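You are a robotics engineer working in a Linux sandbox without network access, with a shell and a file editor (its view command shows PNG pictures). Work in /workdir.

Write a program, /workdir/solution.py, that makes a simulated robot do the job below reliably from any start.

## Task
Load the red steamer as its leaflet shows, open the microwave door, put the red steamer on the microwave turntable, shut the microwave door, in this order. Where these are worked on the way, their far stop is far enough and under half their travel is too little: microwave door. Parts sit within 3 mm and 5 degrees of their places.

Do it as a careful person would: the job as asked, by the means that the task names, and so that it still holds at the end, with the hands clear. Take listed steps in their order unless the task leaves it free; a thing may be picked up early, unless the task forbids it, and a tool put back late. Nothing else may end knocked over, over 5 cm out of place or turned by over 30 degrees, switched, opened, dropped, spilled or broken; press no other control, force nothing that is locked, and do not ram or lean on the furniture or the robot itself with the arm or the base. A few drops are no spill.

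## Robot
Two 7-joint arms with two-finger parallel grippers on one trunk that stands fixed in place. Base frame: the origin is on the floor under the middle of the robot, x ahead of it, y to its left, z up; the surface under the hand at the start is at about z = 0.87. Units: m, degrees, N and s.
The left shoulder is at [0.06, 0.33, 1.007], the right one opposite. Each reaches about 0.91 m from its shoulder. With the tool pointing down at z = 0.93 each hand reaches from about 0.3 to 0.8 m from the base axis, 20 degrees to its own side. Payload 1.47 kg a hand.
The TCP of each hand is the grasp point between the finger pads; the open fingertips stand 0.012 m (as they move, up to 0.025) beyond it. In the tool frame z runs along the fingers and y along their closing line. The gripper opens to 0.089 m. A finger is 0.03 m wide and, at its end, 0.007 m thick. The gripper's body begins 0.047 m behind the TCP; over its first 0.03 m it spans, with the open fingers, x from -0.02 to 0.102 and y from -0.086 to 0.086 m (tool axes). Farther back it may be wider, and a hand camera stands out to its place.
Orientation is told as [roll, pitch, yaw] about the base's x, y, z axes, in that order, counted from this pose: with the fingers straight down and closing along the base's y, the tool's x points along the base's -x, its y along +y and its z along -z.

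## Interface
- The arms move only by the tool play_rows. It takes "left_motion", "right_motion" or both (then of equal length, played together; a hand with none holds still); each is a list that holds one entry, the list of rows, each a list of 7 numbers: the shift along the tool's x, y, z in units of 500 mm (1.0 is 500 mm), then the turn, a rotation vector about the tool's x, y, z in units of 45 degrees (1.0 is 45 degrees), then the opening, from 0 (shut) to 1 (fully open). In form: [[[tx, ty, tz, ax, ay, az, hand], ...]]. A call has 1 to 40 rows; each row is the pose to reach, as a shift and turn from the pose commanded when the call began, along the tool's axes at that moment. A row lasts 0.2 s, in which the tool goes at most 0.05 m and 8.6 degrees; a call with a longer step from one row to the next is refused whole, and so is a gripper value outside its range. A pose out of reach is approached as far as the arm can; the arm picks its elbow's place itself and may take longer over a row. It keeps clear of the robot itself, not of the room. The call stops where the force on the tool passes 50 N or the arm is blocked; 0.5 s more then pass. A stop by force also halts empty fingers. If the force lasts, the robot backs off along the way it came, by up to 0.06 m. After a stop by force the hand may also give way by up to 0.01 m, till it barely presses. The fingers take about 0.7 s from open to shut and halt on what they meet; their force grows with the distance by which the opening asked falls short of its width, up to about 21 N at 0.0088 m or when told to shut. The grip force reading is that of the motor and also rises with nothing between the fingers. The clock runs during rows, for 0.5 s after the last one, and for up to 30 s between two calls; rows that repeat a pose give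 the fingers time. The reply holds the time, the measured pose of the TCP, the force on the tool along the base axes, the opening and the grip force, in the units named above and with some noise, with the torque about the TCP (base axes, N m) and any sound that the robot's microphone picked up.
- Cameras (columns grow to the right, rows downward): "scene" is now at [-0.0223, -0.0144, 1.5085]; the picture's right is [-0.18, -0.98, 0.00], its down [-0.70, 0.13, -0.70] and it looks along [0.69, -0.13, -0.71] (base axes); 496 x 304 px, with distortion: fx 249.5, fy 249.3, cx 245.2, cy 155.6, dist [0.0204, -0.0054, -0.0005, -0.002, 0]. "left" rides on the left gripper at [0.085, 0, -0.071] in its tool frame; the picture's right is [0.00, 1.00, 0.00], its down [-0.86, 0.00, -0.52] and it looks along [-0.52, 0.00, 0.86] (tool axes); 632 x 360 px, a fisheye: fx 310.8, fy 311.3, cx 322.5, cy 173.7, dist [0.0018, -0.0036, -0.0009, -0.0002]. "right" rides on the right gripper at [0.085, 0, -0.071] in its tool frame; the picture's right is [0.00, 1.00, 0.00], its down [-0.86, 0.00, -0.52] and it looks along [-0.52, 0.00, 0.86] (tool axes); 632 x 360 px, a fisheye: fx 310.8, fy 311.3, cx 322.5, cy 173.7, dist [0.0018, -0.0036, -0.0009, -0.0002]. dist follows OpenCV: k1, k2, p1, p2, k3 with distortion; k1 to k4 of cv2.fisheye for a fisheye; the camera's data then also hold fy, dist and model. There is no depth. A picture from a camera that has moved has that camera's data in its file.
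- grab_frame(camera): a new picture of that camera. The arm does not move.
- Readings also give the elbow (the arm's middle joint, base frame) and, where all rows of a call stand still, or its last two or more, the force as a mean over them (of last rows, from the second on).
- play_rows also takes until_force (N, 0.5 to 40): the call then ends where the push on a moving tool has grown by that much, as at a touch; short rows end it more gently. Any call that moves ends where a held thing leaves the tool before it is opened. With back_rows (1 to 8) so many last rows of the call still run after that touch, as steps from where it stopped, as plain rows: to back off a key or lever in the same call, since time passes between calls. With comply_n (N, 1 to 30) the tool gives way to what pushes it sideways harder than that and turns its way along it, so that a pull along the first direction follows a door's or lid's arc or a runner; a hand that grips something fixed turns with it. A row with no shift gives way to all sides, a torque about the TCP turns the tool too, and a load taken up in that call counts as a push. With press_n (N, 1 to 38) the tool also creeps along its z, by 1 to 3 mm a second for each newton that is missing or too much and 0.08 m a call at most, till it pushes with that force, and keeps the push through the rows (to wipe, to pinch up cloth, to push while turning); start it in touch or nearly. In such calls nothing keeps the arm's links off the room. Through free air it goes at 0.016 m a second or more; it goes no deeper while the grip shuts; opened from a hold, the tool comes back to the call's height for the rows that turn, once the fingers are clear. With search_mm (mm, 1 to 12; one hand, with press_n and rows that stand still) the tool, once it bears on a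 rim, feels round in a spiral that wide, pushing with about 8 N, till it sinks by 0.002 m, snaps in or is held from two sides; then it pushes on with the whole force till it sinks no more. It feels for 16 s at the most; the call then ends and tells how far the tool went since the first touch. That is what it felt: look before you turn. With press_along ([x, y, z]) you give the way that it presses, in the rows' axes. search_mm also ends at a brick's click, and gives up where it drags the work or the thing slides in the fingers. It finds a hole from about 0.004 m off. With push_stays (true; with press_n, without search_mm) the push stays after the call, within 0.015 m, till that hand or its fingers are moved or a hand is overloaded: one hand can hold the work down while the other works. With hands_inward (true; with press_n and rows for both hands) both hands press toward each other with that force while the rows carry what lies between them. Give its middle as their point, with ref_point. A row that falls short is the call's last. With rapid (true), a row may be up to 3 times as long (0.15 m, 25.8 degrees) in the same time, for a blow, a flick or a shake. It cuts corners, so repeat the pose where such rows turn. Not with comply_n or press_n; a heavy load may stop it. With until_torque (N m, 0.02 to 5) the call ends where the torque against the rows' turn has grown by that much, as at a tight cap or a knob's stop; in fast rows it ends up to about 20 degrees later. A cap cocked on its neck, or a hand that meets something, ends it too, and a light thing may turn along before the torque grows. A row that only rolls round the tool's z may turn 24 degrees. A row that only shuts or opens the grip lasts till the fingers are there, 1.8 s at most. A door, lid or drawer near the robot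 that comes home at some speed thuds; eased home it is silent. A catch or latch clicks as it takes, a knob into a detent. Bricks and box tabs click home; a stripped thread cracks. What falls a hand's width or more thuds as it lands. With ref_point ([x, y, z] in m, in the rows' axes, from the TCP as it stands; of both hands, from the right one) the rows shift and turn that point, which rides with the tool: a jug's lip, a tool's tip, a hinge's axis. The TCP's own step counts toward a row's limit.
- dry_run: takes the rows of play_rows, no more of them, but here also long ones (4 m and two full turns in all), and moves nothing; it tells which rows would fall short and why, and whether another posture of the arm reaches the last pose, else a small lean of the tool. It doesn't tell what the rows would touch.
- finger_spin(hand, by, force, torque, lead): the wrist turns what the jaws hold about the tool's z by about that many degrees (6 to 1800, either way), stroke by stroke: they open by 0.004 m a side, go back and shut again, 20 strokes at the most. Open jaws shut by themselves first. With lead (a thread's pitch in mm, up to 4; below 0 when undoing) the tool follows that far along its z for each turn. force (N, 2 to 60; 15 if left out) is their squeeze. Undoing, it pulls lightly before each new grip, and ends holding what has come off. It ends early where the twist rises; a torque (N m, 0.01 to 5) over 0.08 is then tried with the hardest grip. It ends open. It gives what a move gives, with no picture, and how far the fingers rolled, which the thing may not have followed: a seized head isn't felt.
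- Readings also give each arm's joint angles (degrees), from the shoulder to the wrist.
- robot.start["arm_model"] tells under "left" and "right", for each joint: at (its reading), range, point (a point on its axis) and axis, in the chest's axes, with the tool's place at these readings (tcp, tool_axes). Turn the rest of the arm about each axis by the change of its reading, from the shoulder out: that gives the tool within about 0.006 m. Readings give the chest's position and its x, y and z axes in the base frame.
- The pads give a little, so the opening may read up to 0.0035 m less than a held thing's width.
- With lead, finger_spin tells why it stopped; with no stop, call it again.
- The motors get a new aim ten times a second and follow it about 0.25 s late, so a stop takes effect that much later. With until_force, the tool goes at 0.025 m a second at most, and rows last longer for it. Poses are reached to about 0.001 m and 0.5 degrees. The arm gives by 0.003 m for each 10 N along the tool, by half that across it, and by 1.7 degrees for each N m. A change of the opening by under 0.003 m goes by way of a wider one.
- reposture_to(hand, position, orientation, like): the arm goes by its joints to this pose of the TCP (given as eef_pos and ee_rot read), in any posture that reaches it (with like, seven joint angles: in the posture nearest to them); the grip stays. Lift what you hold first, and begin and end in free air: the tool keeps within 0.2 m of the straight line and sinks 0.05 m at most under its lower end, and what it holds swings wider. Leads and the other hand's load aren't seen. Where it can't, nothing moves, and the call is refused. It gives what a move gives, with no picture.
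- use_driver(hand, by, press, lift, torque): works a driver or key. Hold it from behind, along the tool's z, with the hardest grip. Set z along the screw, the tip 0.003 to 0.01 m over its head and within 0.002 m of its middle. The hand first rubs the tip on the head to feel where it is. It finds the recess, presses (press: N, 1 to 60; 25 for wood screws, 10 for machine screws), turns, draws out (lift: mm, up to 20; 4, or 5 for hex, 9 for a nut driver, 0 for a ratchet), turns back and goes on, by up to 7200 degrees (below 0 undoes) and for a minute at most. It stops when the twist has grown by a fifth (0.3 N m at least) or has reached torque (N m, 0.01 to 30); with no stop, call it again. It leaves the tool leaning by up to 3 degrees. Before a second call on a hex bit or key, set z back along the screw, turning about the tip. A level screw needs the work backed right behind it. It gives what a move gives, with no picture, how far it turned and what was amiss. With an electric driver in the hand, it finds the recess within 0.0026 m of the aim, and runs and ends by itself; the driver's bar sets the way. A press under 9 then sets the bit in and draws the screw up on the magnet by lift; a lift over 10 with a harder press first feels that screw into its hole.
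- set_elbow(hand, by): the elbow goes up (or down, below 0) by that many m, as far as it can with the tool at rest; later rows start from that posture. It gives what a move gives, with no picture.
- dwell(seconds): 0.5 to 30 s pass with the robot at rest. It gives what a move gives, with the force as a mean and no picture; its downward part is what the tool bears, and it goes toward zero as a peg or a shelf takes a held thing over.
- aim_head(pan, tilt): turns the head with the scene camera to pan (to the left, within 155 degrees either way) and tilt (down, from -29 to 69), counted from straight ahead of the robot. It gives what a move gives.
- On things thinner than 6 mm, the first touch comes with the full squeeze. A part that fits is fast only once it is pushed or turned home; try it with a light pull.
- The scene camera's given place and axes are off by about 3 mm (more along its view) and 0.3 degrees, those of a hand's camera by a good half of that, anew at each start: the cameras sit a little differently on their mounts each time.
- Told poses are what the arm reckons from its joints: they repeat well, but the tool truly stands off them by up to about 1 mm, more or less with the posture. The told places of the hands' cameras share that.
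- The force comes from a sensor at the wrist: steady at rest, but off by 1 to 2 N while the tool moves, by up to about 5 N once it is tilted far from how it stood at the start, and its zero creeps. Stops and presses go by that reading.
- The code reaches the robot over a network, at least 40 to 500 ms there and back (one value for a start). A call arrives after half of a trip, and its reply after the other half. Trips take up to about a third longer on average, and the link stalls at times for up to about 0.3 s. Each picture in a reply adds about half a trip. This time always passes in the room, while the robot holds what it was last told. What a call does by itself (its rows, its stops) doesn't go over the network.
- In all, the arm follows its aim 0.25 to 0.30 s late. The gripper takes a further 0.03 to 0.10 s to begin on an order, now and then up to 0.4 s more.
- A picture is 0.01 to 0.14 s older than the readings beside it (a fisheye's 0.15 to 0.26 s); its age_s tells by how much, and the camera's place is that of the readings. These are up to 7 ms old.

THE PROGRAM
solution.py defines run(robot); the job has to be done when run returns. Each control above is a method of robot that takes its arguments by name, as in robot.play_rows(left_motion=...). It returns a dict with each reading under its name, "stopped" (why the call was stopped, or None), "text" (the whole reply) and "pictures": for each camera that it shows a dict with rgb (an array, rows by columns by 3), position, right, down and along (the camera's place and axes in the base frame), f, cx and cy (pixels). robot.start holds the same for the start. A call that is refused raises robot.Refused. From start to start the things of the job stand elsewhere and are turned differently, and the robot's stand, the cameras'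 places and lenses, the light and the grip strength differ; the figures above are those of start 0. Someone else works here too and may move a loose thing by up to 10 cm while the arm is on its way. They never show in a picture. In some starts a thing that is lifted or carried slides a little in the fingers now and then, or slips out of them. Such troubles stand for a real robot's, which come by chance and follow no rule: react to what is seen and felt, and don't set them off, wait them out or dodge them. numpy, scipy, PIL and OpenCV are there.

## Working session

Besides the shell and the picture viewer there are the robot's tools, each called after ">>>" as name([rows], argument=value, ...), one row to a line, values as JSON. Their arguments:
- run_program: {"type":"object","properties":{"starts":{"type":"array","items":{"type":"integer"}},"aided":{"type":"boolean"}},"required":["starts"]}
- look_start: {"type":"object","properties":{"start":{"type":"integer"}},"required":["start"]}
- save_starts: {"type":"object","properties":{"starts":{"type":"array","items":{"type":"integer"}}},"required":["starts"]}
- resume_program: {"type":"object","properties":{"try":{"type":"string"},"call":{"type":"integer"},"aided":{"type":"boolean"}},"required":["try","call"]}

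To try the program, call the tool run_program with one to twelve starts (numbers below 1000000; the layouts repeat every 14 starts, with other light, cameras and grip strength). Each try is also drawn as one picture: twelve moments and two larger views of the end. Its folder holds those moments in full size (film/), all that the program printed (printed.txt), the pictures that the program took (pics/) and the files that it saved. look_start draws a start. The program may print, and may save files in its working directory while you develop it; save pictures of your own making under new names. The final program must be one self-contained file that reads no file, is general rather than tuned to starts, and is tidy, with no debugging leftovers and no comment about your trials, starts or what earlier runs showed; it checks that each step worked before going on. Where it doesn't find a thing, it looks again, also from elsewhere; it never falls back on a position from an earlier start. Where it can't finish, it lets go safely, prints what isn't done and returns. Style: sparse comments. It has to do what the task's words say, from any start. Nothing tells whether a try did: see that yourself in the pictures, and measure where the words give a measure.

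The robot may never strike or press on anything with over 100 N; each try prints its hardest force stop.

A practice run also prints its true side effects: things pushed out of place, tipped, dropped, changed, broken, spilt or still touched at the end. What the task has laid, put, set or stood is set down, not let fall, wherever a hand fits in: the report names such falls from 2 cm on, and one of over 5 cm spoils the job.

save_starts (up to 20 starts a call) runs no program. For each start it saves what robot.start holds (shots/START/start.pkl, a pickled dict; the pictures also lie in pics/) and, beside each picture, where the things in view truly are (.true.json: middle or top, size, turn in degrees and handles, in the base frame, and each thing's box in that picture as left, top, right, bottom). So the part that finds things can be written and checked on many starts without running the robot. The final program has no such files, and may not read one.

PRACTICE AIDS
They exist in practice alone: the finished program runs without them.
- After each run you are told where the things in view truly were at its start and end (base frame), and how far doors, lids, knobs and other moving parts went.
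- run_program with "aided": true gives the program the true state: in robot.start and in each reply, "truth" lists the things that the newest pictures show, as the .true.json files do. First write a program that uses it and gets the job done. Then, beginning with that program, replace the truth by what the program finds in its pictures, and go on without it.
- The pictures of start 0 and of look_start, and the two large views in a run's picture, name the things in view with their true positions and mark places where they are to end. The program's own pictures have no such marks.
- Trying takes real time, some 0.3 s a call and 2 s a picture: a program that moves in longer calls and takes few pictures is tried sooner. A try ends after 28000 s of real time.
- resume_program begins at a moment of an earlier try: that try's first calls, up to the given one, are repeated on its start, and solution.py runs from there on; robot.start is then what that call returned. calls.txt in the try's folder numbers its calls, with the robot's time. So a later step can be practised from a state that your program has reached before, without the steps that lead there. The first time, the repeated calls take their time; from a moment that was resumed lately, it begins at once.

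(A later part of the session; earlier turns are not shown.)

```bash
cd /workdir && md5sum solution.py dev/final_049.py && wc -l src/* && cat dev/build.sh && cat src/c_task.py
```

```text
7941842e7eb4b49d4f03b4da79496e37  solution.py
7941842e7eb4b49d4f03b4da79496e37  dev/final_049.py
  388 src/a_arm.py
  293 src/b_vision.py
  839 src/c_task.py
 1520 total
cd /workdir; cat src/a_arm.py src/b_vision.py src/c_task.py "$@" > solution.py; mkdir -p dev/ver; cp solution.py dev/ver/$(date +%d_%H%M%S).py; python3 -m py_compile solution.py; wc -l solution.py


# ---------------------------------------------------------------- handling

class Thing:
    def __init__(self, kind, pose):
        self.kind, self.pose = kind, pose

    @property
    def middle(self):
        return self.pose[0] + self.pose[1][:, 2] * self.kind.height / 2

    @property
    def yaw(self):
        return heading(self.pose[1][:, 0])

    @property
    def upright(self):
        return self.pose[1][2, 2] > 0.8

    @property
    def radius(self):
        return self.kind.width / 2 if self.kind.solids else HALF

    def overlaps(self, other):
        return norm((self.middle - other.middle)[:2]) < 0.8 * (self.radius + other.radius)

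    def blocks(self):
        p, top = self.middle, self.middle[2] + self.kind.height / 2
        if self.kind.solids:
            return [post(p, self.radius, 0, top) if self.upright else post(p, 1.4 * self.radius, 0, p[2] + self.radius)]
        if self.kind is LID:
            return [block(p, (HALF, HALF), 0, top + 0.002, self.yaw), post(p, LID.width / 2, 0, top + 0.02)]
        walls = [block(p + WALL * unit(a), (HALF - WALL, HALF), 0, top, a) for a in self.yaw + np.arange(4) * 90]
        return walls + [block(p - 0.092 * unit(self.yaw), (0.022, 0.016), top - 0.024, top, self.yaw)] * (self.kind is BASE)

    def balls(self):
        if self.kind.solids:
            return np.array([(0, 0, self.kind.height / 2, 1.1 * self.radius)])
        spots = list(itertools.product((-0.053, -0.018, 0.018, 0.053), repeat=2)) + [(-0.095, 0)] * (self.kind is BASE)
        return np.array([(x, y, 0.018, 0.022) for x, y in spots])


def twins(kind, pose):
    """The poses in which a thing looks the same."""
    same = [(pose[0], pose[1] @ turn(a * UP)) for a in range(0, 360, 15 if kind.solids else 360 if kind is BASE else 90)]
    return same + [compose(twin, (kind.height * UP, DOWN)) for twin in same if kind is CORN]


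def holds(kind, upright):
    """Ways to hold a thing: a cost, and the tool's pose in the thing's frame."""
    def hold(tips, yaw, lean, depth=0.0):
        return backed((tips, down(yaw, lean, yaw)), tip_length(kind.width) - depth)

    if not upright and kind is DUMPLING:
        return [(0, hold(height * UP, 0, lean, 0.0085)) for height, lean in ((0.02, 60), (0.011, 90), (0.011, -90), (0.011, -115))]
    if not upright:
        return [(0, hold(0.02 * UP, 0, lean, depth)) for lean, depth in ((60, 0.0035), (90, 0.008), (-90, 0.008))]
    ways = []
    for lean in (0, 12, 24, 36):
        if kind is PLUG or (kind is DUMPLING and lean):
            sites = [(lean / 3000 * unit(0), 0)]
        elif kind.solids:
            sites = [(offset * unit(0), 0) for offset in (-0.004, 0.004)]
        elif kind is LID:
            sites = [(0 * UP, yaw) for yaw in (0, 30, 60)]
        else:
            sites = [(WALL * unit(wall), wall + side) for wall in ((0, 90, -90) if kind is BASE else (0,)) for side in (90, -90)]
        ways += [(lean * 4e-4, hold(site + (kind.tips + 0.013 * np.sin(np.radians(lean))) * UP, yaw, lean)) for site, yaw in sites]
    return ways


def nest(layer):
    return layer.pose[0] + (layer.kind.height - NEST) * UP, turn(layer.yaw * UP)


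def seats(basket):
    return [(basket.pose[0] + SEAT * unit(a) + FLOOR * UP, turn(a * UP)) for a in basket.yaw + 45 + np.arange(4) * 90]


def with_handle(pose, views):
    """The pose of a red square turned to suit its handle; None where it has none."""
    patch = np.array([[(x, y + k, 0.026) for x in (-0.106, -0.098, -0.09) for k in (-0.007, 0.007)] for y in (-0.04, 0, 0.04)])
    for _, R in twins(LID, pose):
        rgb = np.concatenate([view.sample(pose[0] + patch @ R.T) for view in views], 1)
        one_side, middle, other_side = colour_mask(BASE, rgb).sum(1) / (np.isfinite(rgb[..., 0]).sum(1) + 0.5)
        if middle - min(one_side, other_side) > 0.5:
            return pose[0], R
    return None


def spot(kinds, views, centre, half, z, least):
    """Where the views show things of these kinds standing at about the height z: (score, thing)."""
    hits = []
    for kind in kinds:
        for score, pose in (spot_rounds if kind.solids else spot_squares)(kind, views, centre, half, z):
            pose = with_handle(pose, views) if kind is BASE else pose
            if pose and score > least:
                hits.append((score + 0.2 * (kind is BASE), Thing(kind, pose)))
    return hits


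def surest(hits):
    """The best of the hits that can all be true together."""
    found = []
    for _, thing in sorted(hits, key=lambda hit: -hit[0]):
        if thing.kind is PLUG and any(other.kind is CORN and thing.overlaps(other) for _, other in hits):
            continue  # the pale core of a cob
        if not any(thing.overlaps(other) or (other.kind is thing.kind and not thing.kind.solids) for other in found):
            found.append(thing)
    return found


def pleated(view, foot):
    """Whether a dumpling shows the twelve pleats of its top."""
    rings = np.array([foot + r * unit(np.arange(0, 360, 4.0)) + z * UP for r, z in ((0.009, 0.027), (0.011, 0.026), (0.013, 0.024))])
    ripples = np.abs(np.fft.rfft(np.log(view.sample(rings).mean(-1) + 10).mean(0)))
    return not norm(ripples[10:15]) < max(0.45, 0.62 * norm(ripples[5:10]))


def tumbled(dumpling, view):
    """The best fit of a dumpling at the tilts at which it can rest, by its outline and the rim of its flat underside."""
    def model(eye):
        points, normals = silhouette(DUMPLING, eye)
        out = unit(np.arange(0, 360 if eye[2] < -0.2 * norm(eye) else 0, 8.0))
        rim, across, _ = straight_edges(0.0138 * out, out, np.cross(UP, out), None)(eye)
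        return np.r_[points, rim], np.r_[normals, across], None

    turns = [turn(tilt * unit(az)) for tilt in (97, 131, 158) for az in range(0, 360, 30)]
    poses = [backed((dumpling.middle + 0.001 * UP, R), DUMPLING.height / 2) for R in turns]
    fits = [fit(model, pose, [view], (0.003, 0.003, 0), (0, 0, 12), (0.003, 0.002), swell=0.0002, contrast=3) for pose in poses]
    return max(fits, key=lambda found: found[1])


def refine(thing, view):
    """Fits a thing closely; gives the share of its outline that agrees."""
    model = edge_model(thing.kind)
    if thing.kind.solids:
        swing = 0, 0, 0 if thing.upright else 10
        thing.pose, share = fit(model, thing.pose, [view], (0.003, 0.003, 0), swing, (0.003, 0.002), swell=0.0002)
        if thing.kind is DUMPLING and share > 0.4 and not pleated(view, thing.pose[0]):
            thing.pose, share = tumbled(thing, view)
    else:
        pose = fit(model, thing.pose, [view], (0.005, 0.005, 0.002), (0, 0, 3), (0.005, 0.003))[0]
        thing.pose, share = fit(model, pose, [view], 0.003, 1.5, (0.003, 0.002))
    return share


def perforated(view, centre):
    """Whether the steam holes of a basket's floor show at a place."""
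    grey = cv2.GaussianBlur(np.log(Plan([view], centre, 0.013, centre[2], 0.0005).rgb.mean(-1) + 10), (0, 0), 1.2)
    lines = np.ones((11, 1)), np.ones((1, 11)), np.eye(8), np.eye(8)[::-1]
    dots = np.min([ndimage.black_tophat(grey, footprint=line) for line in lines], 0)
    return np.percentile(dots[8:-8, 8:-8], 95) > 0.05


def locate(kinds, view, centre, half, z, guesses=()):
    """The things that one close picture shows, fitted."""
    least, credit = (1.25, 0.45) if kinds[0].solids else (1.05, 0.35)
    hits = spot(kinds, [view], centre, half, z, 0.25) + [(credit, Thing(t.kind, t.pose)) for t in guesses]
    shares = [refine(thing, view) for _, thing in hits]
    return surest([(score + 2 * share, thing) for (score, thing), share in zip(hits, shares) if share > 0.7 and score + share > least])


# ---------------------------------------------------------------- the job

# Keep-out zones in the microwave's frame (x, y, z ranges): counter, side counter, tall cabinet,
# microwave, wall cupboard, its handles, and the strips of counter with other things on them.
ZONES = np.array([(-0.19, 0.6, -1.5, 0.55, 0, COUNTER), (-0.435, -0.1, -1.5, -0.204, 0, COUNTER), (-0.195, 0.6, 0.49, 1.2, 0, 2),
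                  (-0.008, 0.4, -0.103, 0.416, 0, 1.185), (-0.025, 0.6, -0.4, 0.55, 1.395, 2.2), (-0.075, 0, -0.045, 0.075, 1.41, 2.2),
                  (0.225, 0.6, -0.5, 0, 0, 0.93), (0.255, 0.6, -0.5, 0, 0, 1.15),
                  (-0.115, -0.022, -0.6, -0.44, 0, 0.97), (-0.105, 0.6, -1.5, -0.58, 0, 0.97), (-0.03, 0.2, -0.6, -0.47, 0, 0.895),
                  (0.15, 0.6, -1.5, -0.48, 0, 1.15), (-0.1, 0.6, -1.5, -0.9, 0, 1.15)])
SURVEY = [(-0.1, -0.12), (0.05, -0.22), (0.05, -0.42), (-0.11, -0.42), (-0.11, -0.26), (-0.27, -0.33), (-0.27, -0.58), (-0.27, -0.82)]
SIGHT = np.array([-0.517, 0.0, 0.856])
HOOK = np.array([0.0, -0.048, 0.0125])
FLAT_HOLD = np.array([-0.097, 0.0, 0.017]), level(0, 0, 90)
SIDE_HOLD = backed((np.array([-0.097, 0.0, 0.024]), level(0, 15)), tip_length(0.031))
BORE = 0.016
# The steamer's way from the turntable's rim to its middle: distance, tilt, heading.
DESCENT = [(0.0606, 6.6, 15), (0.028, 6, 20), (0, 1.5, 24), (0, -0.4, 24)]
ROUNDS = (CORN, DUMPLING, PLUG)


class Job:
    def __init__(self, robot):
        self.robot = robot
        self.left, self.right = Arm(robot, "left", self.room), Arm(robot, "right", self.room)
        self.left.other, self.right.other = self.right, self.left
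        self.offsets = {camera: np.zeros(6) for camera in ("scene", "left", "right")}
        self.oven = self.site = self.held = self.grasp = None
        self.door, self.jolted = 0.0, False
        self.loose, self.stack, self.homes = [], [], {}

    def point(self, x, y, z):
        return self.oven[0] + self.oven[1] @ (x, y, z)

    @property
    def top(self):
        return [t for t in self.stack if not t.kind.solids][-1]

    def door_frame(self, angle):
        R = turn(-angle * UP)
        return compose(self.oven, (HINGE - R @ HINGE, R))

    def room(self, without=()):
        yaw = heading(self.oven[1][:, 0])
        blocks = [block(self.point((x0 + x1) / 2, (y0 + y1) / 2, 0), ((x1 - x0) / 2, (y1 - y0) / 2), z0, z1, yaw)
                  for x0, x1, y0, y1, z0, z1 in ZONES]
        p, R = self.door_frame(self.door)
        blocks.append(block(p + R @ (0.02, 0.205, 0), (0.02, 0.205), 0.9, DOOR_TOP, yaw - self.door))
        return blocks + [b for t in self.loose + self.stack if t not in (self.held, *without) for b in t.blocks()]

    # ------------------------------------------------------------ looking

    def view(self, camera, picture=None):
        picture = picture or self.robot.grab_frame(camera=camera)["pictures"][camera]
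        hidden = [group for arm in (self.left, self.right) if camera in (arm.side, "scene") for group in arm.covers(camera)]
        return View(picture, self.offsets[camera], hidden)

    def look(self, point, distance=0.2, around=0, leans=(31, 18, 45, 60)):
        """A picture of a point from the right hand; `around` turns the camera from the far side of the hand."""
        arm = self.right
        yaws = heading(point - arm.chain.shoulder) + around + np.array([0, -25, 25, -50, 50, -80, 80])
        for extra, lean, yaw in itertools.product((0, 0.06), leans, yaws):
            R = down(yaw, lean, yaw)
            pose = point - R @ (EYE + (distance + extra) * SIGHT), R
            if hand_gaps([pose], SPAN, self.room())[0] > 0.012 and arm.plan([pose]) and arm.reach(pose):
                if arm.opening < SPAN:
                    arm.grip(SPAN)
                return self.view("right")
        raise Trouble(f"no view of {np.round(point, 2)}")

    def park(self, arm):
        side = np.sign(arm.chain.shoulder[1])
        arm.travel((np.array([0.26, 0.32, 1.39]), down(-30)) if side > 0 else (np.array([0.33, -0.6, 1.2]), down(-40)))

    def find_microwave(self):
        views = [self.view(camera, picture) for camera, picture in self.robot.start["pictures"].items()]
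        for pan in (10, 35, -15, None):
            score, pose = spot_microwave(views)
            if score > 0.2:
                self.oven, share = fit(face_model(FACE), pose, views, (0.02, 0.02, 0), (0, 0, 1), (0.02, 0.012, 0.008), tolerance=0.004)
                if share > 0.45:
                    return
            if pan is not None:
                self.robot.aim_head(pan=pan, tilt=35)
                self.left.move(self.left.p + (0, 0.04, 0.01), down(-10, 45, -10))
                views = [self.view("scene"), self.view("left")]
        raise Trouble("the microwave is not seen")

    def measure_microwave(self):
        for distance in (0.24, 0.28, 0.21):
            views = [self.look(self.point(0, y, z), distance, around, (85, 70))
                     for y, z, around in ((0.22, 1.03, -25), (0.01, 1.08, -45), (0.01, 0.99, -10))]
            pose, share = fit(face_model(FACE), self.oven, views, (0.01, 0.01, 0), (0, 0, 2), (0.012, 0.006, 0.003, 0.002))
            if share > 0.45:
                self.oven = pose
                return
        raise Trouble("the microwave's face is not seen clearly")

    def measure_edge(self):
        """Finds the stack's site, where the handle stands out over the side counter's edge and fingers fit above and below it."""
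        model = face_model(np.array([(x, 0, 0, 0, 1, 0, 1, 0, 0, 0.1, 0.1, 0.1) for x in np.arange(-0.09, 0.09, 0.003)]))
        guess = self.point(-0.3, ZONES[1, 3], COUNTER), self.oven[1]
        for around in (0, -60, 60):
            view = self.look(guess[0] - 0.03 * guess[1][:, 1], 0.24, around)
            edge, share = fit(model, guess, [view], (0, 0.05, 0), (0, 0, 3), (0.035, 0.012, 0.004), tolerance=0.0015)
            if share > 0.7:
                self.site = compose(edge, (np.array([-0.015, -0.063, 0.0]), turn(-90 * UP)))
                return
        raise Trouble("the counter's edge is not seen")

    def calibrate(self):
        """Finds how the right camera sits on its mount, from views all round the base."""
        for _ in range(3):
            base = self.find(BASE)[0]
            views = [self.look(base.middle, distance, around) for distance, around in ((0.2, -110), (0.26, -55), (0.2, 0), (0.26, 55), (0.2, 110))]
            model, saved = edge_model(BASE), self.offsets["right"].copy()
            pose = at(base.pose[0], COUNTER), turn(base.yaw * UP)
            pose = fit(model, pose, views, (0.005, 0.005, 0), (0, 0, 3), (0.008, 0.004, 0.004), calibrate=True)[0]
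            if min(fit(model, pose, [view], 0, 0, (0.003,), tolerance=0.002)[1] for view in views) > 0.7:
                return
            self.offsets["right"][:] = saved
        raise Trouble("the views of the base don't agree")

    def is_loose(self, thing):
        """Whether a thing stands on the working part of the counter, apart from the stack."""
< truncated lines 297-536 >
...p):
                for next_place in (place, self.homes[kind]):
                    seated, view = self.sits(thing, place)
                    if seated:
                        self.loose.remove(thing)
                        self.stack.append(thing)
                        return
                    self.transfer(thing, view, [next_place])
            self.recheck()
        raise Trouble(f"the {kind.name} doesn't sit on the stack")

    def fill(self, kind):
        basket = self.top
        for _ in range(14):
            view = self.recheck()
            free = seats(basket)
            inside = locate([kind], view, basket.pose[0], 0.085, free[0][0][2], [Thing(kind, seat) for seat in free])
            inside = [t for t in inside if np.abs((t.middle - basket.middle) @ basket.pose[1]).max() < 0.055]
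            inside = [t for t in inside if kind is CORN or not perforated(view, t.middle)]
            self.stack[self.stack.index(basket) + 1:] = inside
            astray = []
            for thing in inside:
                others = [seat for seat in free if norm(seat[0] - thing.pose[0]) > 0.002 or not thing.upright]
                astray += [thing] * (len(others) == len(free))
                free = others
            if not free:
                return
            thing, view = (astray[0], view) if astray else self.find(kind)
            if astray:
                free = [min(free, key=lambda seat: norm(seat[0] - thing.middle))]
            if self.transfer(thing, view, free, basket):
                self.loose = [t for t in self.loose if t is not thing]
            elif thing not in self.loose and self.is_loose(thing):
                self.loose.insert(0, thing)
        raise Trouble(f"the {kind.name} doesn't sit in the {basket.kind.name}")

    def add_plug(self):
        arm, lid = self.right, self.top
        for _ in range(8):
            for seen in locate([PLUG], self.recheck(), lid.pose[0], 0.04, lid.pose[0][2] + BORE):
                if seen.upright and norm((seen.middle - lid.middle)[:2]) < 0.003:
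                    self.stack.append(seen)
                    if "snap" not in arm.sounds.rpartition("pop")[2]:
                        self.press_home(seen)
                    return
            thing, view = self.find(PLUG)
            if self.transfer(thing, view, [raised(lid.pose, BORE)], lid):
                self.loose.remove(thing)
        raise Trouble("the plug doesn't go into the lid")

    def press_home(self, plug):
        arm = self.right
        seated = plug.pose[0] + (PLUG.height + tip_length(0)) * UP, down(0)
        arm.grip(0)
        arm.travel(raised(seated, 0.03), seated)
        arm.sounds = ""
        met = arm.touch(seated[0] - 0.01 * UP, 12)
        proud = arm.p[2] - seated[0][2]
        arm.move(*raised(seated, 0.05))
        if not met or (proud > 0.003 and "snap" not in arm.sounds):
            raise Trouble("the plug doesn't go home")

    def reload(self):
        """Opens the steamer again after a jolt, seats the food that has shifted, and closes it."""
        for _ in range(6):
            layer = self.top
            if layer.kind is GREEN:
                for _, step in self.filling():
                    step()
                self.jolted = False
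                return
            if self.transfer(layer, self.recheck(), [self.homes[layer.kind]]):
                del self.stack[self.stack.index(layer):]
                self.loose.insert(0, layer)
        raise Trouble(f"the {self.top.kind.name} doesn't come off the stack")

    # ------------------------------------------------------------ the microwave

    def see_door(self, *cameras):
        """Measures the angle of a door that is less than half open; gives 90 where it isn't seen there."""
        views, angles = [self.view(camera) for camera in ("scene", *cameras)], np.arange(0, 45, 1.0)
        shares = [fit(face_model(DOOR), self.door_frame(a), views, 0, 0, (0.008,), tolerance=0.004)[1] for a in angles]
        return angles[np.argmax(shares)] if max(shares) > 0.5 else 90

    def hook(self, dip, depth, angle=0.0, aside=0.0):
        """The open hand with one finger reaching slantwise into the door's grip pocket."""
        R = level(-36, dip)
        return compose(self.door_frame(angle), backed((POCKET + (0, aside, 0) - R @ HOOK, R), -depth))

    def unlatch(self):
        """Pulls the door ajar with whichever arm reaches its pocket best."""
        paths = {dip: [self.hook(dip, *stop) for stop in ((-0.08, 0), (0.021, 0), (0.021, 18), (-0.05, 18))] for dip in (0, 10, 20)}
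        ways = [(merit - dip / 1000, arm, dip) for arm in (self.left, self.right) for dip in paths for merit, _ in arm.plan(paths[dip])]
        if not ways:
            raise Trouble("neither arm reaches the door")
        _, arm, dip = max(ways, key=lambda way: way[0])
        arm.travel((at(arm.p, 1.2), arm.R))
        for aside in (0, 0.002, -0.002, 0.004, -0.004):
            arm.grip(SPAN)
            arm.travel(*paths[dip])
            arm.settle(*self.hook(dip, -0.02, 0, aside))
            goal = self.hook(dip, 0.021, 0, aside)
            arm.touch(goal[0], 5, 0.002)
            depth = 0.021 + (arm.p - goal[0]) @ goal[1][:, 2]
            if depth > 0.014:
                arm.play([self.hook(dip, depth, angle, aside - 0.002) for angle in np.linspace(0.5, 18, 36)])
            arm.move(*backed(arm.pose, 0.07), step=0.004)
            self.door = self.see_door(arm.side)
            if 12 < self.door < 45:
                return
            if 2 < self.door < 45:
                self.shut_door()
            self.door = 0.0
        raise Trouble("the door doesn't come open")

    def push_door(self, end, force=6):
        """Swings the door with a fingertip laid against its top edge, the last part gently."""
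        arm, way, clear = self.left, np.sign(end - self.door), DOOR_TOP + 0.032
        start, lead = (self.door, 0.06) if way > 0 else (min(self.door + 3, 100), -0.04)

        def finger(angle, gap=0.0, z=DOOR_TOP - 0.023):
            lean, radius = (np.interp(angle, (20, 85), ends) for ends in ((45, 0), (0.28, 0.32)))
            tip = HINGE + radius * unit(-90 - angle) + (lead + way * gap) * unit(-angle) + z * UP
            return compose(self.oven, backed((tip, down(-0.8 * angle, lean, -0.8 * angle)), tip_length(0)))

        arm.grip(0)
        arm.travel(finger(start, 0.015, clear), *map(finger, np.linspace(start, end, 3)))
        if arm.touch(finger(start, 0.015)[0], 5, 0.005):
            arm.move(*finger(start, 0.015, clear))
            raise Trouble("the finger doesn't get past the door's top edge")
        arm.move(*finger(start), step=0.004)
        if arm.play([finger(angle) for angle in np.linspace(start, end - 10 * way, 30)]):
            arm.play([finger(angle) for angle in np.linspace(end - 10 * way, end, 40)], until_force=force)
        tip = (arm.p + tip_length(0) * arm.R[:, 2] - self.point(*HINGE)) @ self.oven[1]
        self.door = np.clip(wrap(-90 - heading(tip)) + np.degrees(np.arcsin(lead / norm(tip[:2]))), 0, 100)
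        arm.move(*finger(self.door, 0.02), step=0.01)
        arm.move(*finger(self.door, 0.02, clear))

    def open_door(self):
        self.park(self.right)
        self.robot.aim_head(pan=float(heading(self.point(0, 0.2, 0))), tilt=40)
        if self.door < 12:
            fit(face_model(FACE), self.oven, [self.view("scene")], 0, 0, (0.014, 0.008, 0.008), calibrate=True, tolerance=0.004)
            self.unlatch()
        self.park(self.right)
        if self.door < 45:
            self.push_door(55)
        self.push_door(103)
        self.park(self.left)
        if min(self.door, self.see_door()) < 85:
            raise Trouble("the door isn't wide open")

    def shut_door(self):
        self.park(self.right)
        if self.door > 60:
            self.push_door(50)
        for force in (16, 22, 28):
            self.left.sounds = ""
            self.push_door(-6, force)
            self.park(self.left)
            self.door = self.see_door()
            if self.door <= (2 if "click" in self.left.sounds else 0):
                return
            if self.door > 45:
                break
        raise Trouble("the door isn't seen shut")

    def on_turntable(self, short, tilt, yaw):
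        """The steamer's pose short of the turntable's middle, tilted about the far edge of its foot."""
        R = turn(yaw * UP) @ turn(tilt * unit(90))
        return compose(self.oven, (TURNTABLE + (HALF - short) * unit(yaw) - HALF * R[:, 0], R))

    def has_handle(self):
        """A steamer that sags forces the fingers apart."""
        return abs(self.right.width - 0.021) < 0.0018

    def leave_handle(self):
        """Sets the steamer down where it is and draws the fingers off its handle."""
        arm = self.right
        if arm.width > arm.opening + 0.01:
            arm.touch(arm.p - 0.026 * UP, 4)
            arm.grip(0.024)
        arm.grip(0.032)
        arm.move(*backed(arm.pose, 0.055), step=0.005)

    def guide(self, grasp, *path):
        """Takes the handle by its sides and leads the steamer along without lifting it."""
        arm = self.right
        if arm.settle(*backed(grasp, 0.06)) and not arm.touch(grasp[0], 4, 0.004):
            arm.grip(0)
            if abs(arm.width - 0.031) < 0.004:
                legs = zip((grasp, *path), (*path, path[-1]))
                arm.play([pose for leg in legs for pose in between(*leg, 0.002, 0.4)], until_force=20)
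            arm.grip(0.047)
        arm.move(*backed(arm.pose, 0.06), step=0.008)

    def slide_home(self):
        """Slides a stack that has been moved back to the counter's edge."""
        hold = backed((np.array([-0.099, 0.0, 0.012]), down(180, 25, 0)), tip_length(0.031))
        grasp, goal = compose(self.stack[0].pose, hold), compose(self.site, hold)
        self.clear_site(0.055)
        self.right.grip(0.047)
        self.right.travel(backed(grasp, 0.06), grasp, goal, backed(goal, 0.06))
        self.guide(grasp, goal)

    def take_handle(self, onward):
        """Takes the handle between the fingers from above and below; gives the tool's pose."""
        arm = self.right
        for _ in range(5):
            self.recheck()
            if not self.on_site(self.stack[0], 0.012):
                self.slide_home()
                continue
            grasp = compose(self.stack[0].pose, FLAT_HOLD)
            ready = backed(grasp, 0.07)
            arm.grip(0.05)
            arm.travel(raised(ready, 0.12), ready, grasp, raised(grasp, 0.106), *onward)
            if arm.settle(*ready) and not arm.touch(grasp[0], 5, 0.004):
                arm.grip(0)
                if self.has_handle():
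                    return grasp
            self.leave_handle()
            arm.move(*raised(ready, 0.12))
        raise Trouble("the steamer's handle doesn't come between the fingers")

    def carry_in(self):
        """Carries the steamer in as far as the hand goes, and tilts it as it will rest there, on the turntable's rim."""
        arm = self.right
        onward = [raised(compose(self.on_turntable(*stop), FLAT_HOLD), rise)
                  for stop, rise in (((0.263, -1, 15), 0.031), ((0.143, -1, 15), 0.031), (DESCENT[0], 0.009))]
        if self.jolted:
            self.reload()
        grasp = self.take_handle(onward)
        path = [raised(grasp, 0.02), raised(grasp, 0.106), *onward]
        for k, step in enumerate((0.002, 0.01, 0.015, 0.01, 0.006)):
            if not (arm.move(*path[k], step=step, swing=3) and self.has_handle()):
                self.jolted = True
                for pose in reversed(path[:k]):
                    arm.move(*pose, step=0.006, swing=3)
                self.leave_handle()
                raise Trouble("the steamer doesn't get into the microwave")
        self.leave_handle()
        self.stack = []
        arm.move(*backed(arm.pose, 0.1), step=0.02)

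    def centre_steamer(self):
        """Eases the steamer off the turntable's sloping rim to its middle."""
        arm, stops = self.right, [self.on_turntable(*stop) for stop in DESCENT]
        path = [compose(stop, SIDE_HOLD) for stop in stops]
        lookout = backed(path[0], 0.18)
        arm.grip(0.047)
        arm.travel(lookout, *path)
        for _ in range(4):
            view = self.view("right")
            fits = [fit(face_model(GREEN_BAND), stop, [view], (0.01, 0.01, 0), (0, 0, 5), (0.02, 0.01, 0.005), tolerance=0.003) for stop in stops]
            pose, share = max(fits, key=lambda found: found[1])
            short = norm((pose[0] - stops[-1][0])[:2])
            if share < 0.6:
                break
            if short < 0.014:
                return
            grasp = path[0] if norm(pose[0] - stops[0][0]) < 0.008 else compose(pose, SIDE_HOLD)
            self.guide(grasp, *(tool for tool, stop in zip(path, DESCENT) if stop[0] < short - 0.01))
            arm.move(*lookout, step=0.02)
        raise Trouble("the steamer isn't seen in the middle of the turntable")

    def stand_back(self):
        """Sets down what is held and takes the hands away, as far as that can be done."""
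        for action in [self.put_back] * bool(self.held) + [lambda: self.park(self.right), lambda: self.park(self.left)]:
            with contextlib.suppress(Trouble, self.robot.Refused):
                action()

    def prepare(self):
        self.find_microwave()
        self.park(self.left)
        self.survey()
        self.calibrate()
        self.measure_microwave()
        self.measure_edge()

    def attempt(self, step):
        """Does a step, a second time from a fresh posture if need be; gives what stopped it."""
        for _ in range(2):
            try:
                step()
                return None
            except (Trouble, self.robot.Refused) as error:
                trouble = error
                self.stand_back()
        return trouble

    def filling(self):
        return [("put the corn in", lambda: self.fill(CORN)), ("put the white basket on", lambda: self.add_layer(WHITE)),
                ("put the dumplings in", lambda: self.fill(DUMPLING)), ("put the lid on", lambda: self.add_layer(LID)),
                ("push the vent plug in", self.add_plug)]

    def steps(self):
        return [("find the things", self.prepare), ("set the base ready", self.place_base),
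                ("put the green basket on", lambda: self.add_layer(GREEN)), *self.filling(),
                ("open the door", self.open_door), ("put the steamer in", self.carry_in),
                ("centre it on the turntable", self.centre_steamer), ("shut the door", self.shut_door)]


def run(robot):
    job = Job(robot)
    steps = job.steps()
    for k, (_, step) in enumerate(steps):
        trouble = job.attempt(step)
        if trouble:
            print(f"Stopped: {trouble}. Not done: {', '.join(name for name, _ in steps[k:])}.")
            return
    print("Done.")
```

```bash
cd /workdir && cat src/a_arm.py
```

```text
"""Loads the steamer, opens the microwave, sets the steamer on the turntable and shuts the door."""
import contextlib
import itertools
import warnings
from collections import namedtuple

import cv2
import numpy as np
from scipy import ndimage
from scipy.spatial.transform import Rotation

warnings.filterwarnings("ignore", message="Gimbal lock")

UP = np.array([0.0, 0.0, 1.0])
DOWN = np.diag([-1.0, 1.0, -1.0])
SPAN = 0.0888
EYE = np.array([0.085, 0.0, -0.071])
EMPTY = np.zeros((0, 4))


class Trouble(Exception):
    pass


# ---------------------------------------------------------------- geometry

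def unit(az):
    az = np.radians(az)
    return np.stack([np.cos(az), np.sin(az), 0 * az], -1)


def heading(v):
    return np.degrees(np.arctan2(v[1], v[0]))


def wrap(angle, period=360):
    return (angle + period / 2) % period - period / 2


def norm(v):
    return np.linalg.norm(v, axis=-1)


def at(p, z):
    return np.array([p[0], p[1], z])


def turn(vector):
    return Rotation.from_rotvec(vector, degrees=True).as_matrix()


def turn_of(R):
    return Rotation.from_matrix(R).as_rotvec(degrees=True)


def down(yaw, lean=0.0, toward=0.0):
    """Fingers down with the camera on the side `yaw`, the tips leaning toward a heading."""
    return turn(lean * unit(toward - 90)) @ turn((yaw + 180) * UP) @ DOWN


def level(az, dip=0.0, roll=0.0):
    """Fingers along the heading `az`; with no roll the camera is on top."""
    return down(az, 90 - dip, az) @ turn(roll * UP)


def compose(a, b):
    return a[0] + a[1] @ b[0], a[1] @ b[1]


def inverse(a):
    return -a[0] @ a[1], a[1].T


def raised(pose, by):
    return pose[0] + by * UP, pose[1]


def backed(pose, by):
    return pose[0] - by * pose[1][:, 2], pose[1]


def between(a, b, step, swing):
    (p0, R0), (p1, R1) = a, b
    w = turn_of(R1 @ R0.T)
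    n = int(max(norm(p1 - p0) / step, norm(w) / swing)) + 1
    return [(p0 + (p1 - p0) * k / n, turn(w * k / n) @ R0) for k in range(1, n + 1)]


def tip_length(opening):
    return np.interp(opening, [0, 0.02, 0.036, 0.045, 0.06, 0.075, SPAN],
                     [0.0245, 0.025, 0.0246, 0.0237, 0.0211, 0.0171, 0.0122])


def block(centre, half, z0, z1, yaw=0.0, rounding=0.0):
    return np.array([centre[0], centre[1], (z0 + z1) / 2, half[0], half[1], (z1 - z0) / 2, yaw, rounding])


def post(centre, radius, z0, z1):
    return block(centre, (radius, radius), z0, z1, rounding=radius)


def clearance(balls, blocks):
    """Least gap between balls (..., n, 4) and upright blocks."""
    gap = np.ones(balls.shape[:-2])
    for b in blocks:
        d = np.abs((balls[..., :3] - b[:3]) @ turn(b[6] * UP)) - b[3:6]
        flat = d[..., :2] + b[7]
        d = np.stack([norm(np.maximum(flat, 0)) + np.minimum(flat.max(-1), 0) - b[7], d[..., 2]], -1)
        gap = np.minimum(gap, (norm(np.maximum(d, 0)) + np.minimum(d.max(-1), 0) - balls[..., 3]).min(-1))
    return gap


def moved(balls, p, R):
    centres = np.asarray(p)[..., None, :] + balls[:, :3] @ np.swapaxes(R, -1, -2)
    return np.concatenate([centres, np.broadcast_to(balls[:, 3:], centres.shape[:-1] + (1,))], -1)


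def hand_balls(p, R, opening):
    y, z = opening / 2, tip_length(opening)
    half = [(x, y + 0.003, z - h, 0.005) for x in (-0.011, 0, 0.011) for h in (0.005, 0.018, 0.032)]
    half += [(0, y + 0.007, z - 0.018, 0.008), (0, y + 0.007, z - 0.033, 0.009), (0, y + 0.008, z - 0.05, 0.016),
             (0, 0.036 + 0.8 * y, -0.056, 0.02), (0, 0.03 + 0.4 * y, -0.08, 0.025), (0, 0.025, -0.075, 0.028),
             (0, 0.015, -0.11, 0.04), (-0.03, 0.008, -0.1, 0.025)]
    middle = [(0.091, 0, -0.081, 0.029), (0.055, 0, -0.115, 0.025), (0, 0, -0.15, 0.045)]
    return moved(np.array(half + [(a, -b, c, r) for a, b, c, r in half] + middle), p, R)


def hand_gaps(poses, opening, blocks):
    return clearance(hand_balls(*map(np.array, zip(*poses)), opening), blocks)


# ---------------------------------------------------------------- arms

class Chain:
    """Kinematics of one arm, for many postures at once."""

    def __init__(self, start, side):
        model = start["arm_model"][side]
        axes, origin = np.array(start["chest axes"]), np.array(start["chest position"])
        self.zero = np.array(model["at"])
        self.low, self.high = np.array(model["range"]).T
        self.low[5] = max(self.low[5], -58)  # reposture_to bends the wrist no farther
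        self.points = np.array(model["point"]) @ axes + origin
        self.axes = np.array(model["axis"]) @ axes
        self.axes /= norm(self.axes)[:, None]
        self.tcp = np.array(model["tcp"]) @ axes + origin
        self.tool = turn(turn_of((np.array(model["tool_axes"]) @ axes).T))
        self.shoulder = self.points[0]

    def fk(self, q):
        q = np.atleast_2d(q)
        turns = turn((self.axes * (q - self.zero)[..., None]).reshape(-1, 3)).reshape(-1, 7, 3, 3)
        R, t = np.tile(np.eye(3), (len(q), 1, 1)), np.zeros((len(q), 3))
        points, axes = [], []
        for j in range(7):
            points.append(R @ self.points[j] + t)
            axes.append(R @ self.axes[j])
            R = R @ turns[:, j]
            t = points[j] - R @ self.points[j]
        return R @ self.tcp + t, R @ self.tool, points, axes

    def ik(self, p, R, q, steps, swivel=1.0):
        for _ in range(steps):
            p0, R0, points, axes = self.fk(q)
            error = np.c_[p - p0, 0.25 * np.radians(turn_of(R @ R0.transpose(0, 2, 1)))]
            size = norm(error)
            if size.max() < 2e-4:
                break
            J = np.stack([np.c_[np.cross(a, p0 - c), 0.25 * a] for a, c in zip(axes, points)], 1)
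            J[:, 2] *= swivel
            error *= np.minimum(1, 0.08 / (size + 1e-9))[:, None]
            step = J @ np.linalg.solve(J.transpose(0, 2, 1) @ J + 1e-4 * np.eye(6), error[..., None])
            q = np.clip(q + np.degrees(step[..., 0]), self.low + 3, self.high - 3)
        return q, size < 1e-3

    def postures(self, p, R):
        wrist = p - 0.247 * R[:, 2] - self.shoulder
        if norm(wrist) > 0.73:
            return []
        bearing = heading(wrist) * np.sign(self.axes[0, 2])
        upright = R[2, 2] < -0.75
        swivels = (0, -40, 40) if upright else (0, -15, 15, -30, 30, -50, 50, -80, 80)
        wrists = [(0, 90)] if upright else itertools.product((-120, 0, 120), (-60, 80))
        seeds = [(bearing - s, 10, s, 90, *w, roll) for w in wrists for s in swivels for roll in (-120, 0, 120)]
        q, ok = self.ik(p, R, np.array(seeds, float), 45, swivel=0.0)
        return q[ok][np.unique(np.round(q[ok] / 5), axis=0, return_index=True)[1]]

    def follow(self, q, poses):
        """The postures that straight moves through the poses lead to, and whether they get there."""
        trail, ok = [q], np.ones(len(q), bool)
        for a, b in zip(poses, poses[1:]):
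            for p, R in between(a, b, 0.04, 10):
                q, reached = self.ik(p, R, q, 6)
                trail.append(q)
                ok &= reached
        return np.array(trail), ok

    def balls(self, q, opening):
        """Balls that cover the links, and those that cover the hand."""
        p, R, c, a = self.fk(q)
        forearm = a[4] * np.sum((c[4] - c[3]) * a[4], -1, keepdims=True)
        links = [(c[1] + k * (c[2] - c[1]), 0.065) for k in (0.5, 0.75)]
        links += [(c[3] + k * a[3], 0.055) for k in (-0.045, 0.045)]
        links += [(c[4] - k * forearm, r) for k, r in ((0.8, 0.07), (0.6, 0.055), (0.45, 0.05), (0.3, 0.05), (0.15, 0.055))]
        links += [(c[4] + k * a[5], 0.045) for k in (-0.03, 0.03)]
        links += [(p - k * R[:, :, 2], 0.045) for k in (0.19, 0.23, 0.27)]
        return np.stack([np.c_[centre, np.full(len(p), r)] for centre, r in links], 1), hand_balls(p, R, opening)


class Arm:
    def __init__(self, robot, side, room):
        self.robot, self.side, self.room = robot, side, room
        self.chain = Chain(robot.start, side)
        self.other = None
        self.load = EMPTY
        self.sounds = ""
        self.opening = robot.start[side + "_width"]
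        self.read(robot.start)

    def read(self, reply):
        side = self.side
        self.p = np.array(reply[side + "_eef_pos"], float)
        self.R = Rotation.from_euler("xyz", reply[side + "_ee_rot"], degrees=True).as_matrix() @ DOWN
        self.q = np.array(reply[side + "_joint angles"], float)
        self.width, self.squeeze = reply[side + "_width"], reply[side + "_gripper_force"]
        self.force = np.array(reply.get(side + "_mean force", reply[side + "_force"]), float)
        self.stopped = reply.get("stopped") or ""
        # A light hold on something soft can be reported as lost while it lasts.
        self.blocked = self.stopped and not (self.opening > 0 and "left the tool" in self.stopped)
        self.sounds += reply.get("text", "").partition("heard")[2].partition("\n")[0]

    @property
    def pose(self):
        return self.p, self.R

    def covers(self, camera):
        """Groups of balls round the parts of this arm that a camera may see."""
        links, hand = (balls[0] + (0, 0, 0, 0.002) for balls in self.chain.balls(self.q, self.width))
        if camera != self.side:
            return [links[k:k + 2] for k in range(len(links) - 1)] + [hand]
        hand = hand_balls(self.p, self.R, self.width) + (0, 0, 0, 0.002)
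        return [hand[k + i:k + j] for k in (0, 17) for i, j in ((0, 11), (10, 12), (11, 13))] + [moved(self.load, *self.pose)]

    def play(self, poses, **options):
        """Goes through closely spaced poses; tells whether it got to the last."""
        for _ in range(len(poses) // 40 + 5):
            part = poses[:40]
            rows = [np.r_[(p - self.p) @ self.R / 0.5, turn_of(self.R.T @ R) / 45, np.clip(self.opening / SPAN, 0, 1)] for p, R in part]
            self.read(self.robot.play_rows(**{self.side + "_motion": [np.array(rows).tolist()]}, **options))
            if self.blocked:
                break
            nearest = np.argmin([norm(p - self.p) + 0.001 * norm(turn_of(self.R.T @ R)) for p, R in part])
            poses = poses[nearest if self.stopped else 40:]
            if not poses:
                return True
        return False

    def move(self, p=None, R=None, step=0.035, swing=7.0):
        goal = (self.p if p is None else p, self.R if R is None else R)
        return self.play(between(self.pose, goal, step, swing) + [goal])

    def settle(self, p, R, **pace):
        if not self.move(p, R, **pace):
            return False
        return (norm(p - self.p) < 0.0004 and norm(turn_of(R @ self.R.T)) < 0.3) or self.move(p, R)

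    def touch(self, p, force, step=0.001):
        """Creeps toward p; tells whether it met something. A jolt can stop it too, so a stop has to repeat."""
        R, last, before, way = self.R, None, self.force, p - self.p
        for _ in range(6):
            if self.play(between(self.pose, (p, R), step, 1), until_force=force if last is None else 1.25 * force):
                return (before - self.force) @ way > 0.7 * force * norm(way)
            if norm(p - self.p) < 0.0025 or "force" not in self.stopped or (last is not None and norm(self.p - last) < 0.0015):
                break
            last = self.p
        return True

    def grip(self, opening):
        """Sets the opening and waits till the fingers are at rest."""
        self.opening = opening
        for _ in range(4):
            before = self.width
            self.play([self.pose] * 2)
            if abs(self.width - max(before, opening)) < 0.001:
                break

    def gaps(self, q, hand=True):
        """How far each posture keeps from the room and from the robot itself."""
        links, palm = self.chain.balls(q, self.width)
        balls = np.concatenate([links, palm, moved(self.load, *self.chain.fk(q)[:2])], 1) if hand else links
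        other = np.concatenate(self.other.chain.balls(self.other.q, self.other.width), 1)[0]
        body = [post(b, b[3], b[2] - b[3], b[2] + b[3]) for b in other[other[:, 3] > 0.015] + (0, 0, 0, 0.03)]
        body += [block((-0.1, 0), (0.23, 0.45), 0, 0.75), post((-0.06, 0), 0.1, 0, 1.6)]
        own = norm(palm[:, :, None, :3] - links[:, None, :7, :3]) - palm[:, :, None, 3] - links[:, None, :7, 3]
        bases = [post(arm.chain.shoulder, 0.11, 0, 1.08) for arm in (self, self.other)]
        return np.minimum.reduce([clearance(balls, self.room() + body), own.min((1, 2)) + 0.03,
                                  clearance(np.concatenate([links[:, 8:], palm], 1), bases) + 0.02])

    def plan(self, poses, q=None):
        """Postures for the first pose from which straight moves lead through the others, the best first."""
        q = self.chain.postures(*poses[0]) if q is None else q
        if len(q) == 0:
            return []
        trail, ok = self.chain.follow(q, poses)
        if not ok.any():
            return []
        trail = trail[:, ok]
        gap = self.gaps(trail.reshape(-1, 7), hand=False).reshape(trail.shape[:2]).min(0)
        slack = np.minimum(trail - self.chain.low, self.chain.high - trail).min((0, 2))
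        slack = np.minimum(slack, 75 - np.abs(trail[..., 3] - 98).max(0))
        wrist_bend = np.abs(trail[..., 5]).min(0)
        merit = np.minimum(gap, 0.05) + 0.003 * np.minimum(slack, 15) + 0.0006 * np.minimum(wrist_bend - 18, 0)
        merit -= 1e-4 * np.abs(trail[..., 2]).max(0) + 1e-5 * norm(trail[0] - self.q)
        return [(merit[k], trail[0, k]) for k in np.argsort(-merit) if gap[k] > 0.008 and slack[k] > 4]

    def detours(self, goal):
        yield []
        line = np.linspace(self.q, goal, 5)
        p, R = self.chain.fk(line)[:2]
        ends = p[[0, 0, 2, 4, 4], 2]
        for heights, lean in itertools.product([ends, *(max(ends[::4]) + rise for rise in (0.01, 0.05, 0.1, 0.2))], (0, 25)):
            p[:, 2] = heights
            above, ok = self.chain.ik(p, turn(lean * unit(heading((p - self.chain.shoulder).T) - 90)) @ R, line, 15)
            yield from (above[k] for k in ([2], [0], [4], [1], [3], [1, 3], [0, 4]) if ok[k].all())
        rng = np.random.default_rng(0)
        vias = line[2] + rng.normal(size=(600, 7)) * rng.uniform(10, 60, (600, 1))
        vias = np.clip(vias, self.chain.low + 10, self.chain.high - 10)
        vias = vias[(self.gaps(vias) > 0.05) & (vias[:, 3] > 35)]
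        if len(self.load):
            vias = vias[self.chain.fk(vias)[1][:, 2, 2] < -0.7]
        yield from vias[np.argsort(norm(vias - self.q) + norm(vias - goal))][:60, None]

    def routes(self, goal):
        """Lists of postures that lead to the goal; first those that keep well clear of everything but near their ends."""
        ends, tight = np.array([self.q, goal]), []
        end_gaps = self.gaps(ends)
        for vias in self.detours(goal) if end_gaps[1] > 0.002 else ():
            stops = [*vias, goal]
            path = np.concatenate([np.linspace(a, b, int(np.abs(b - a).max() / 3) + 3) for a, b in zip([self.q] + stops, stops)])
            gaps, wanted = self.gaps(path), (end_gaps - 0.003 + 0.0007 * np.abs(path[:, None] - ends).max(-1)).min(1)
            shortfall, danger = ((np.minimum(wanted, margin) - gaps).max() for margin in (0.03, 0.008))
            if shortfall <= 0:
                yield stops
            elif danger <= 0:
                tight.append((shortfall, stops))
        yield from (stops for _, stops in sorted(tight, key=lambda route: route[0]))

    def hops(self, a, b):
        """Splits a swing so that the tool keeps near a straight line in each part."""
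        p = self.chain.fk(np.linspace(a, b, 13))[0]
        if norm(p - np.linspace(p[0], p[-1], 13)).max() > 0.14 or p[:, 2].min() < min(p[0, 2], p[-1, 2]) - 0.03:
            return self.hops(a, (a + b) / 2) + self.hops((a + b) / 2, b)
        return [b]

    def swing_to(self, q, tolerance=0.03):
        """Goes by the joints; tells whether the arm took the posture that was asked."""
        p, R = self.chain.fk(q)[:2]
        angles = Rotation.from_matrix(R[0] @ DOWN).as_euler("xyz", degrees=True)
        self.read(self.robot.reposture_to(hand=self.side, position=p[0].tolist(), orientation=angles.tolist(), like=q.tolist()))
        asked, taken = self.chain.balls(np.array([q, self.q]), self.width)[0]
        return not self.stopped and norm(asked - taken).max() < tolerance

    def reach(self, *poses):
        """Goes through free air to the first pose, in a posture that suits the others; tells whether it got there."""
        for retry, (skip_goals, skip_routes) in enumerate(((0, 0), (0, 0), (0, 4), (1, 0), (1, 8), (2, 0), (0, 12), (0, 16))):
            routes = (stops for _, goal in self.plan(poses)[skip_goals:][:4] for stops in self.routes(goal))
            stops = next(itertools.islice(routes, skip_routes, None), None)
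            if not stops:
                continue
            *vias, goal = (q for a, b in zip([self.q] + stops, stops) for q in self.hops(a, b))
            with contextlib.suppress(self.robot.Refused):
                if all(map(self.swing_to, vias)):
                    if self.swing_to(goal, 0.06) or (retry and not self.stopped and self.plan(poses, self.q[None])):
                        return True
                if self.stopped and "left the tool" not in self.stopped:
                    raise Trouble(f"the {self.side} arm has met something")
        return False

    def glide(self, way, onward):
        """Goes steadily along straight legs if they are clear and this posture suits them; tells whether it did."""
        poses = [pose for leg in zip((self.pose, *way), (*way, way[-1])) for pose in between(*leg, 0.016, 6)]
        p, R = map(np.array, zip(*poses))
        balls = np.concatenate([hand_balls(p, R, self.width), moved(self.load, p, R)], 1)
        return clearance(balls, self.room()).min() > 0.004 and self.plan([self.pose, *way, *onward], self.q[None]) and self.play(poses)

    def travel(self, *poses):
        if not self.reach(*poses):
            raise Trouble(f"the {self.side} arm finds no way to {np.round(poses[0][0], 2)}")
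```

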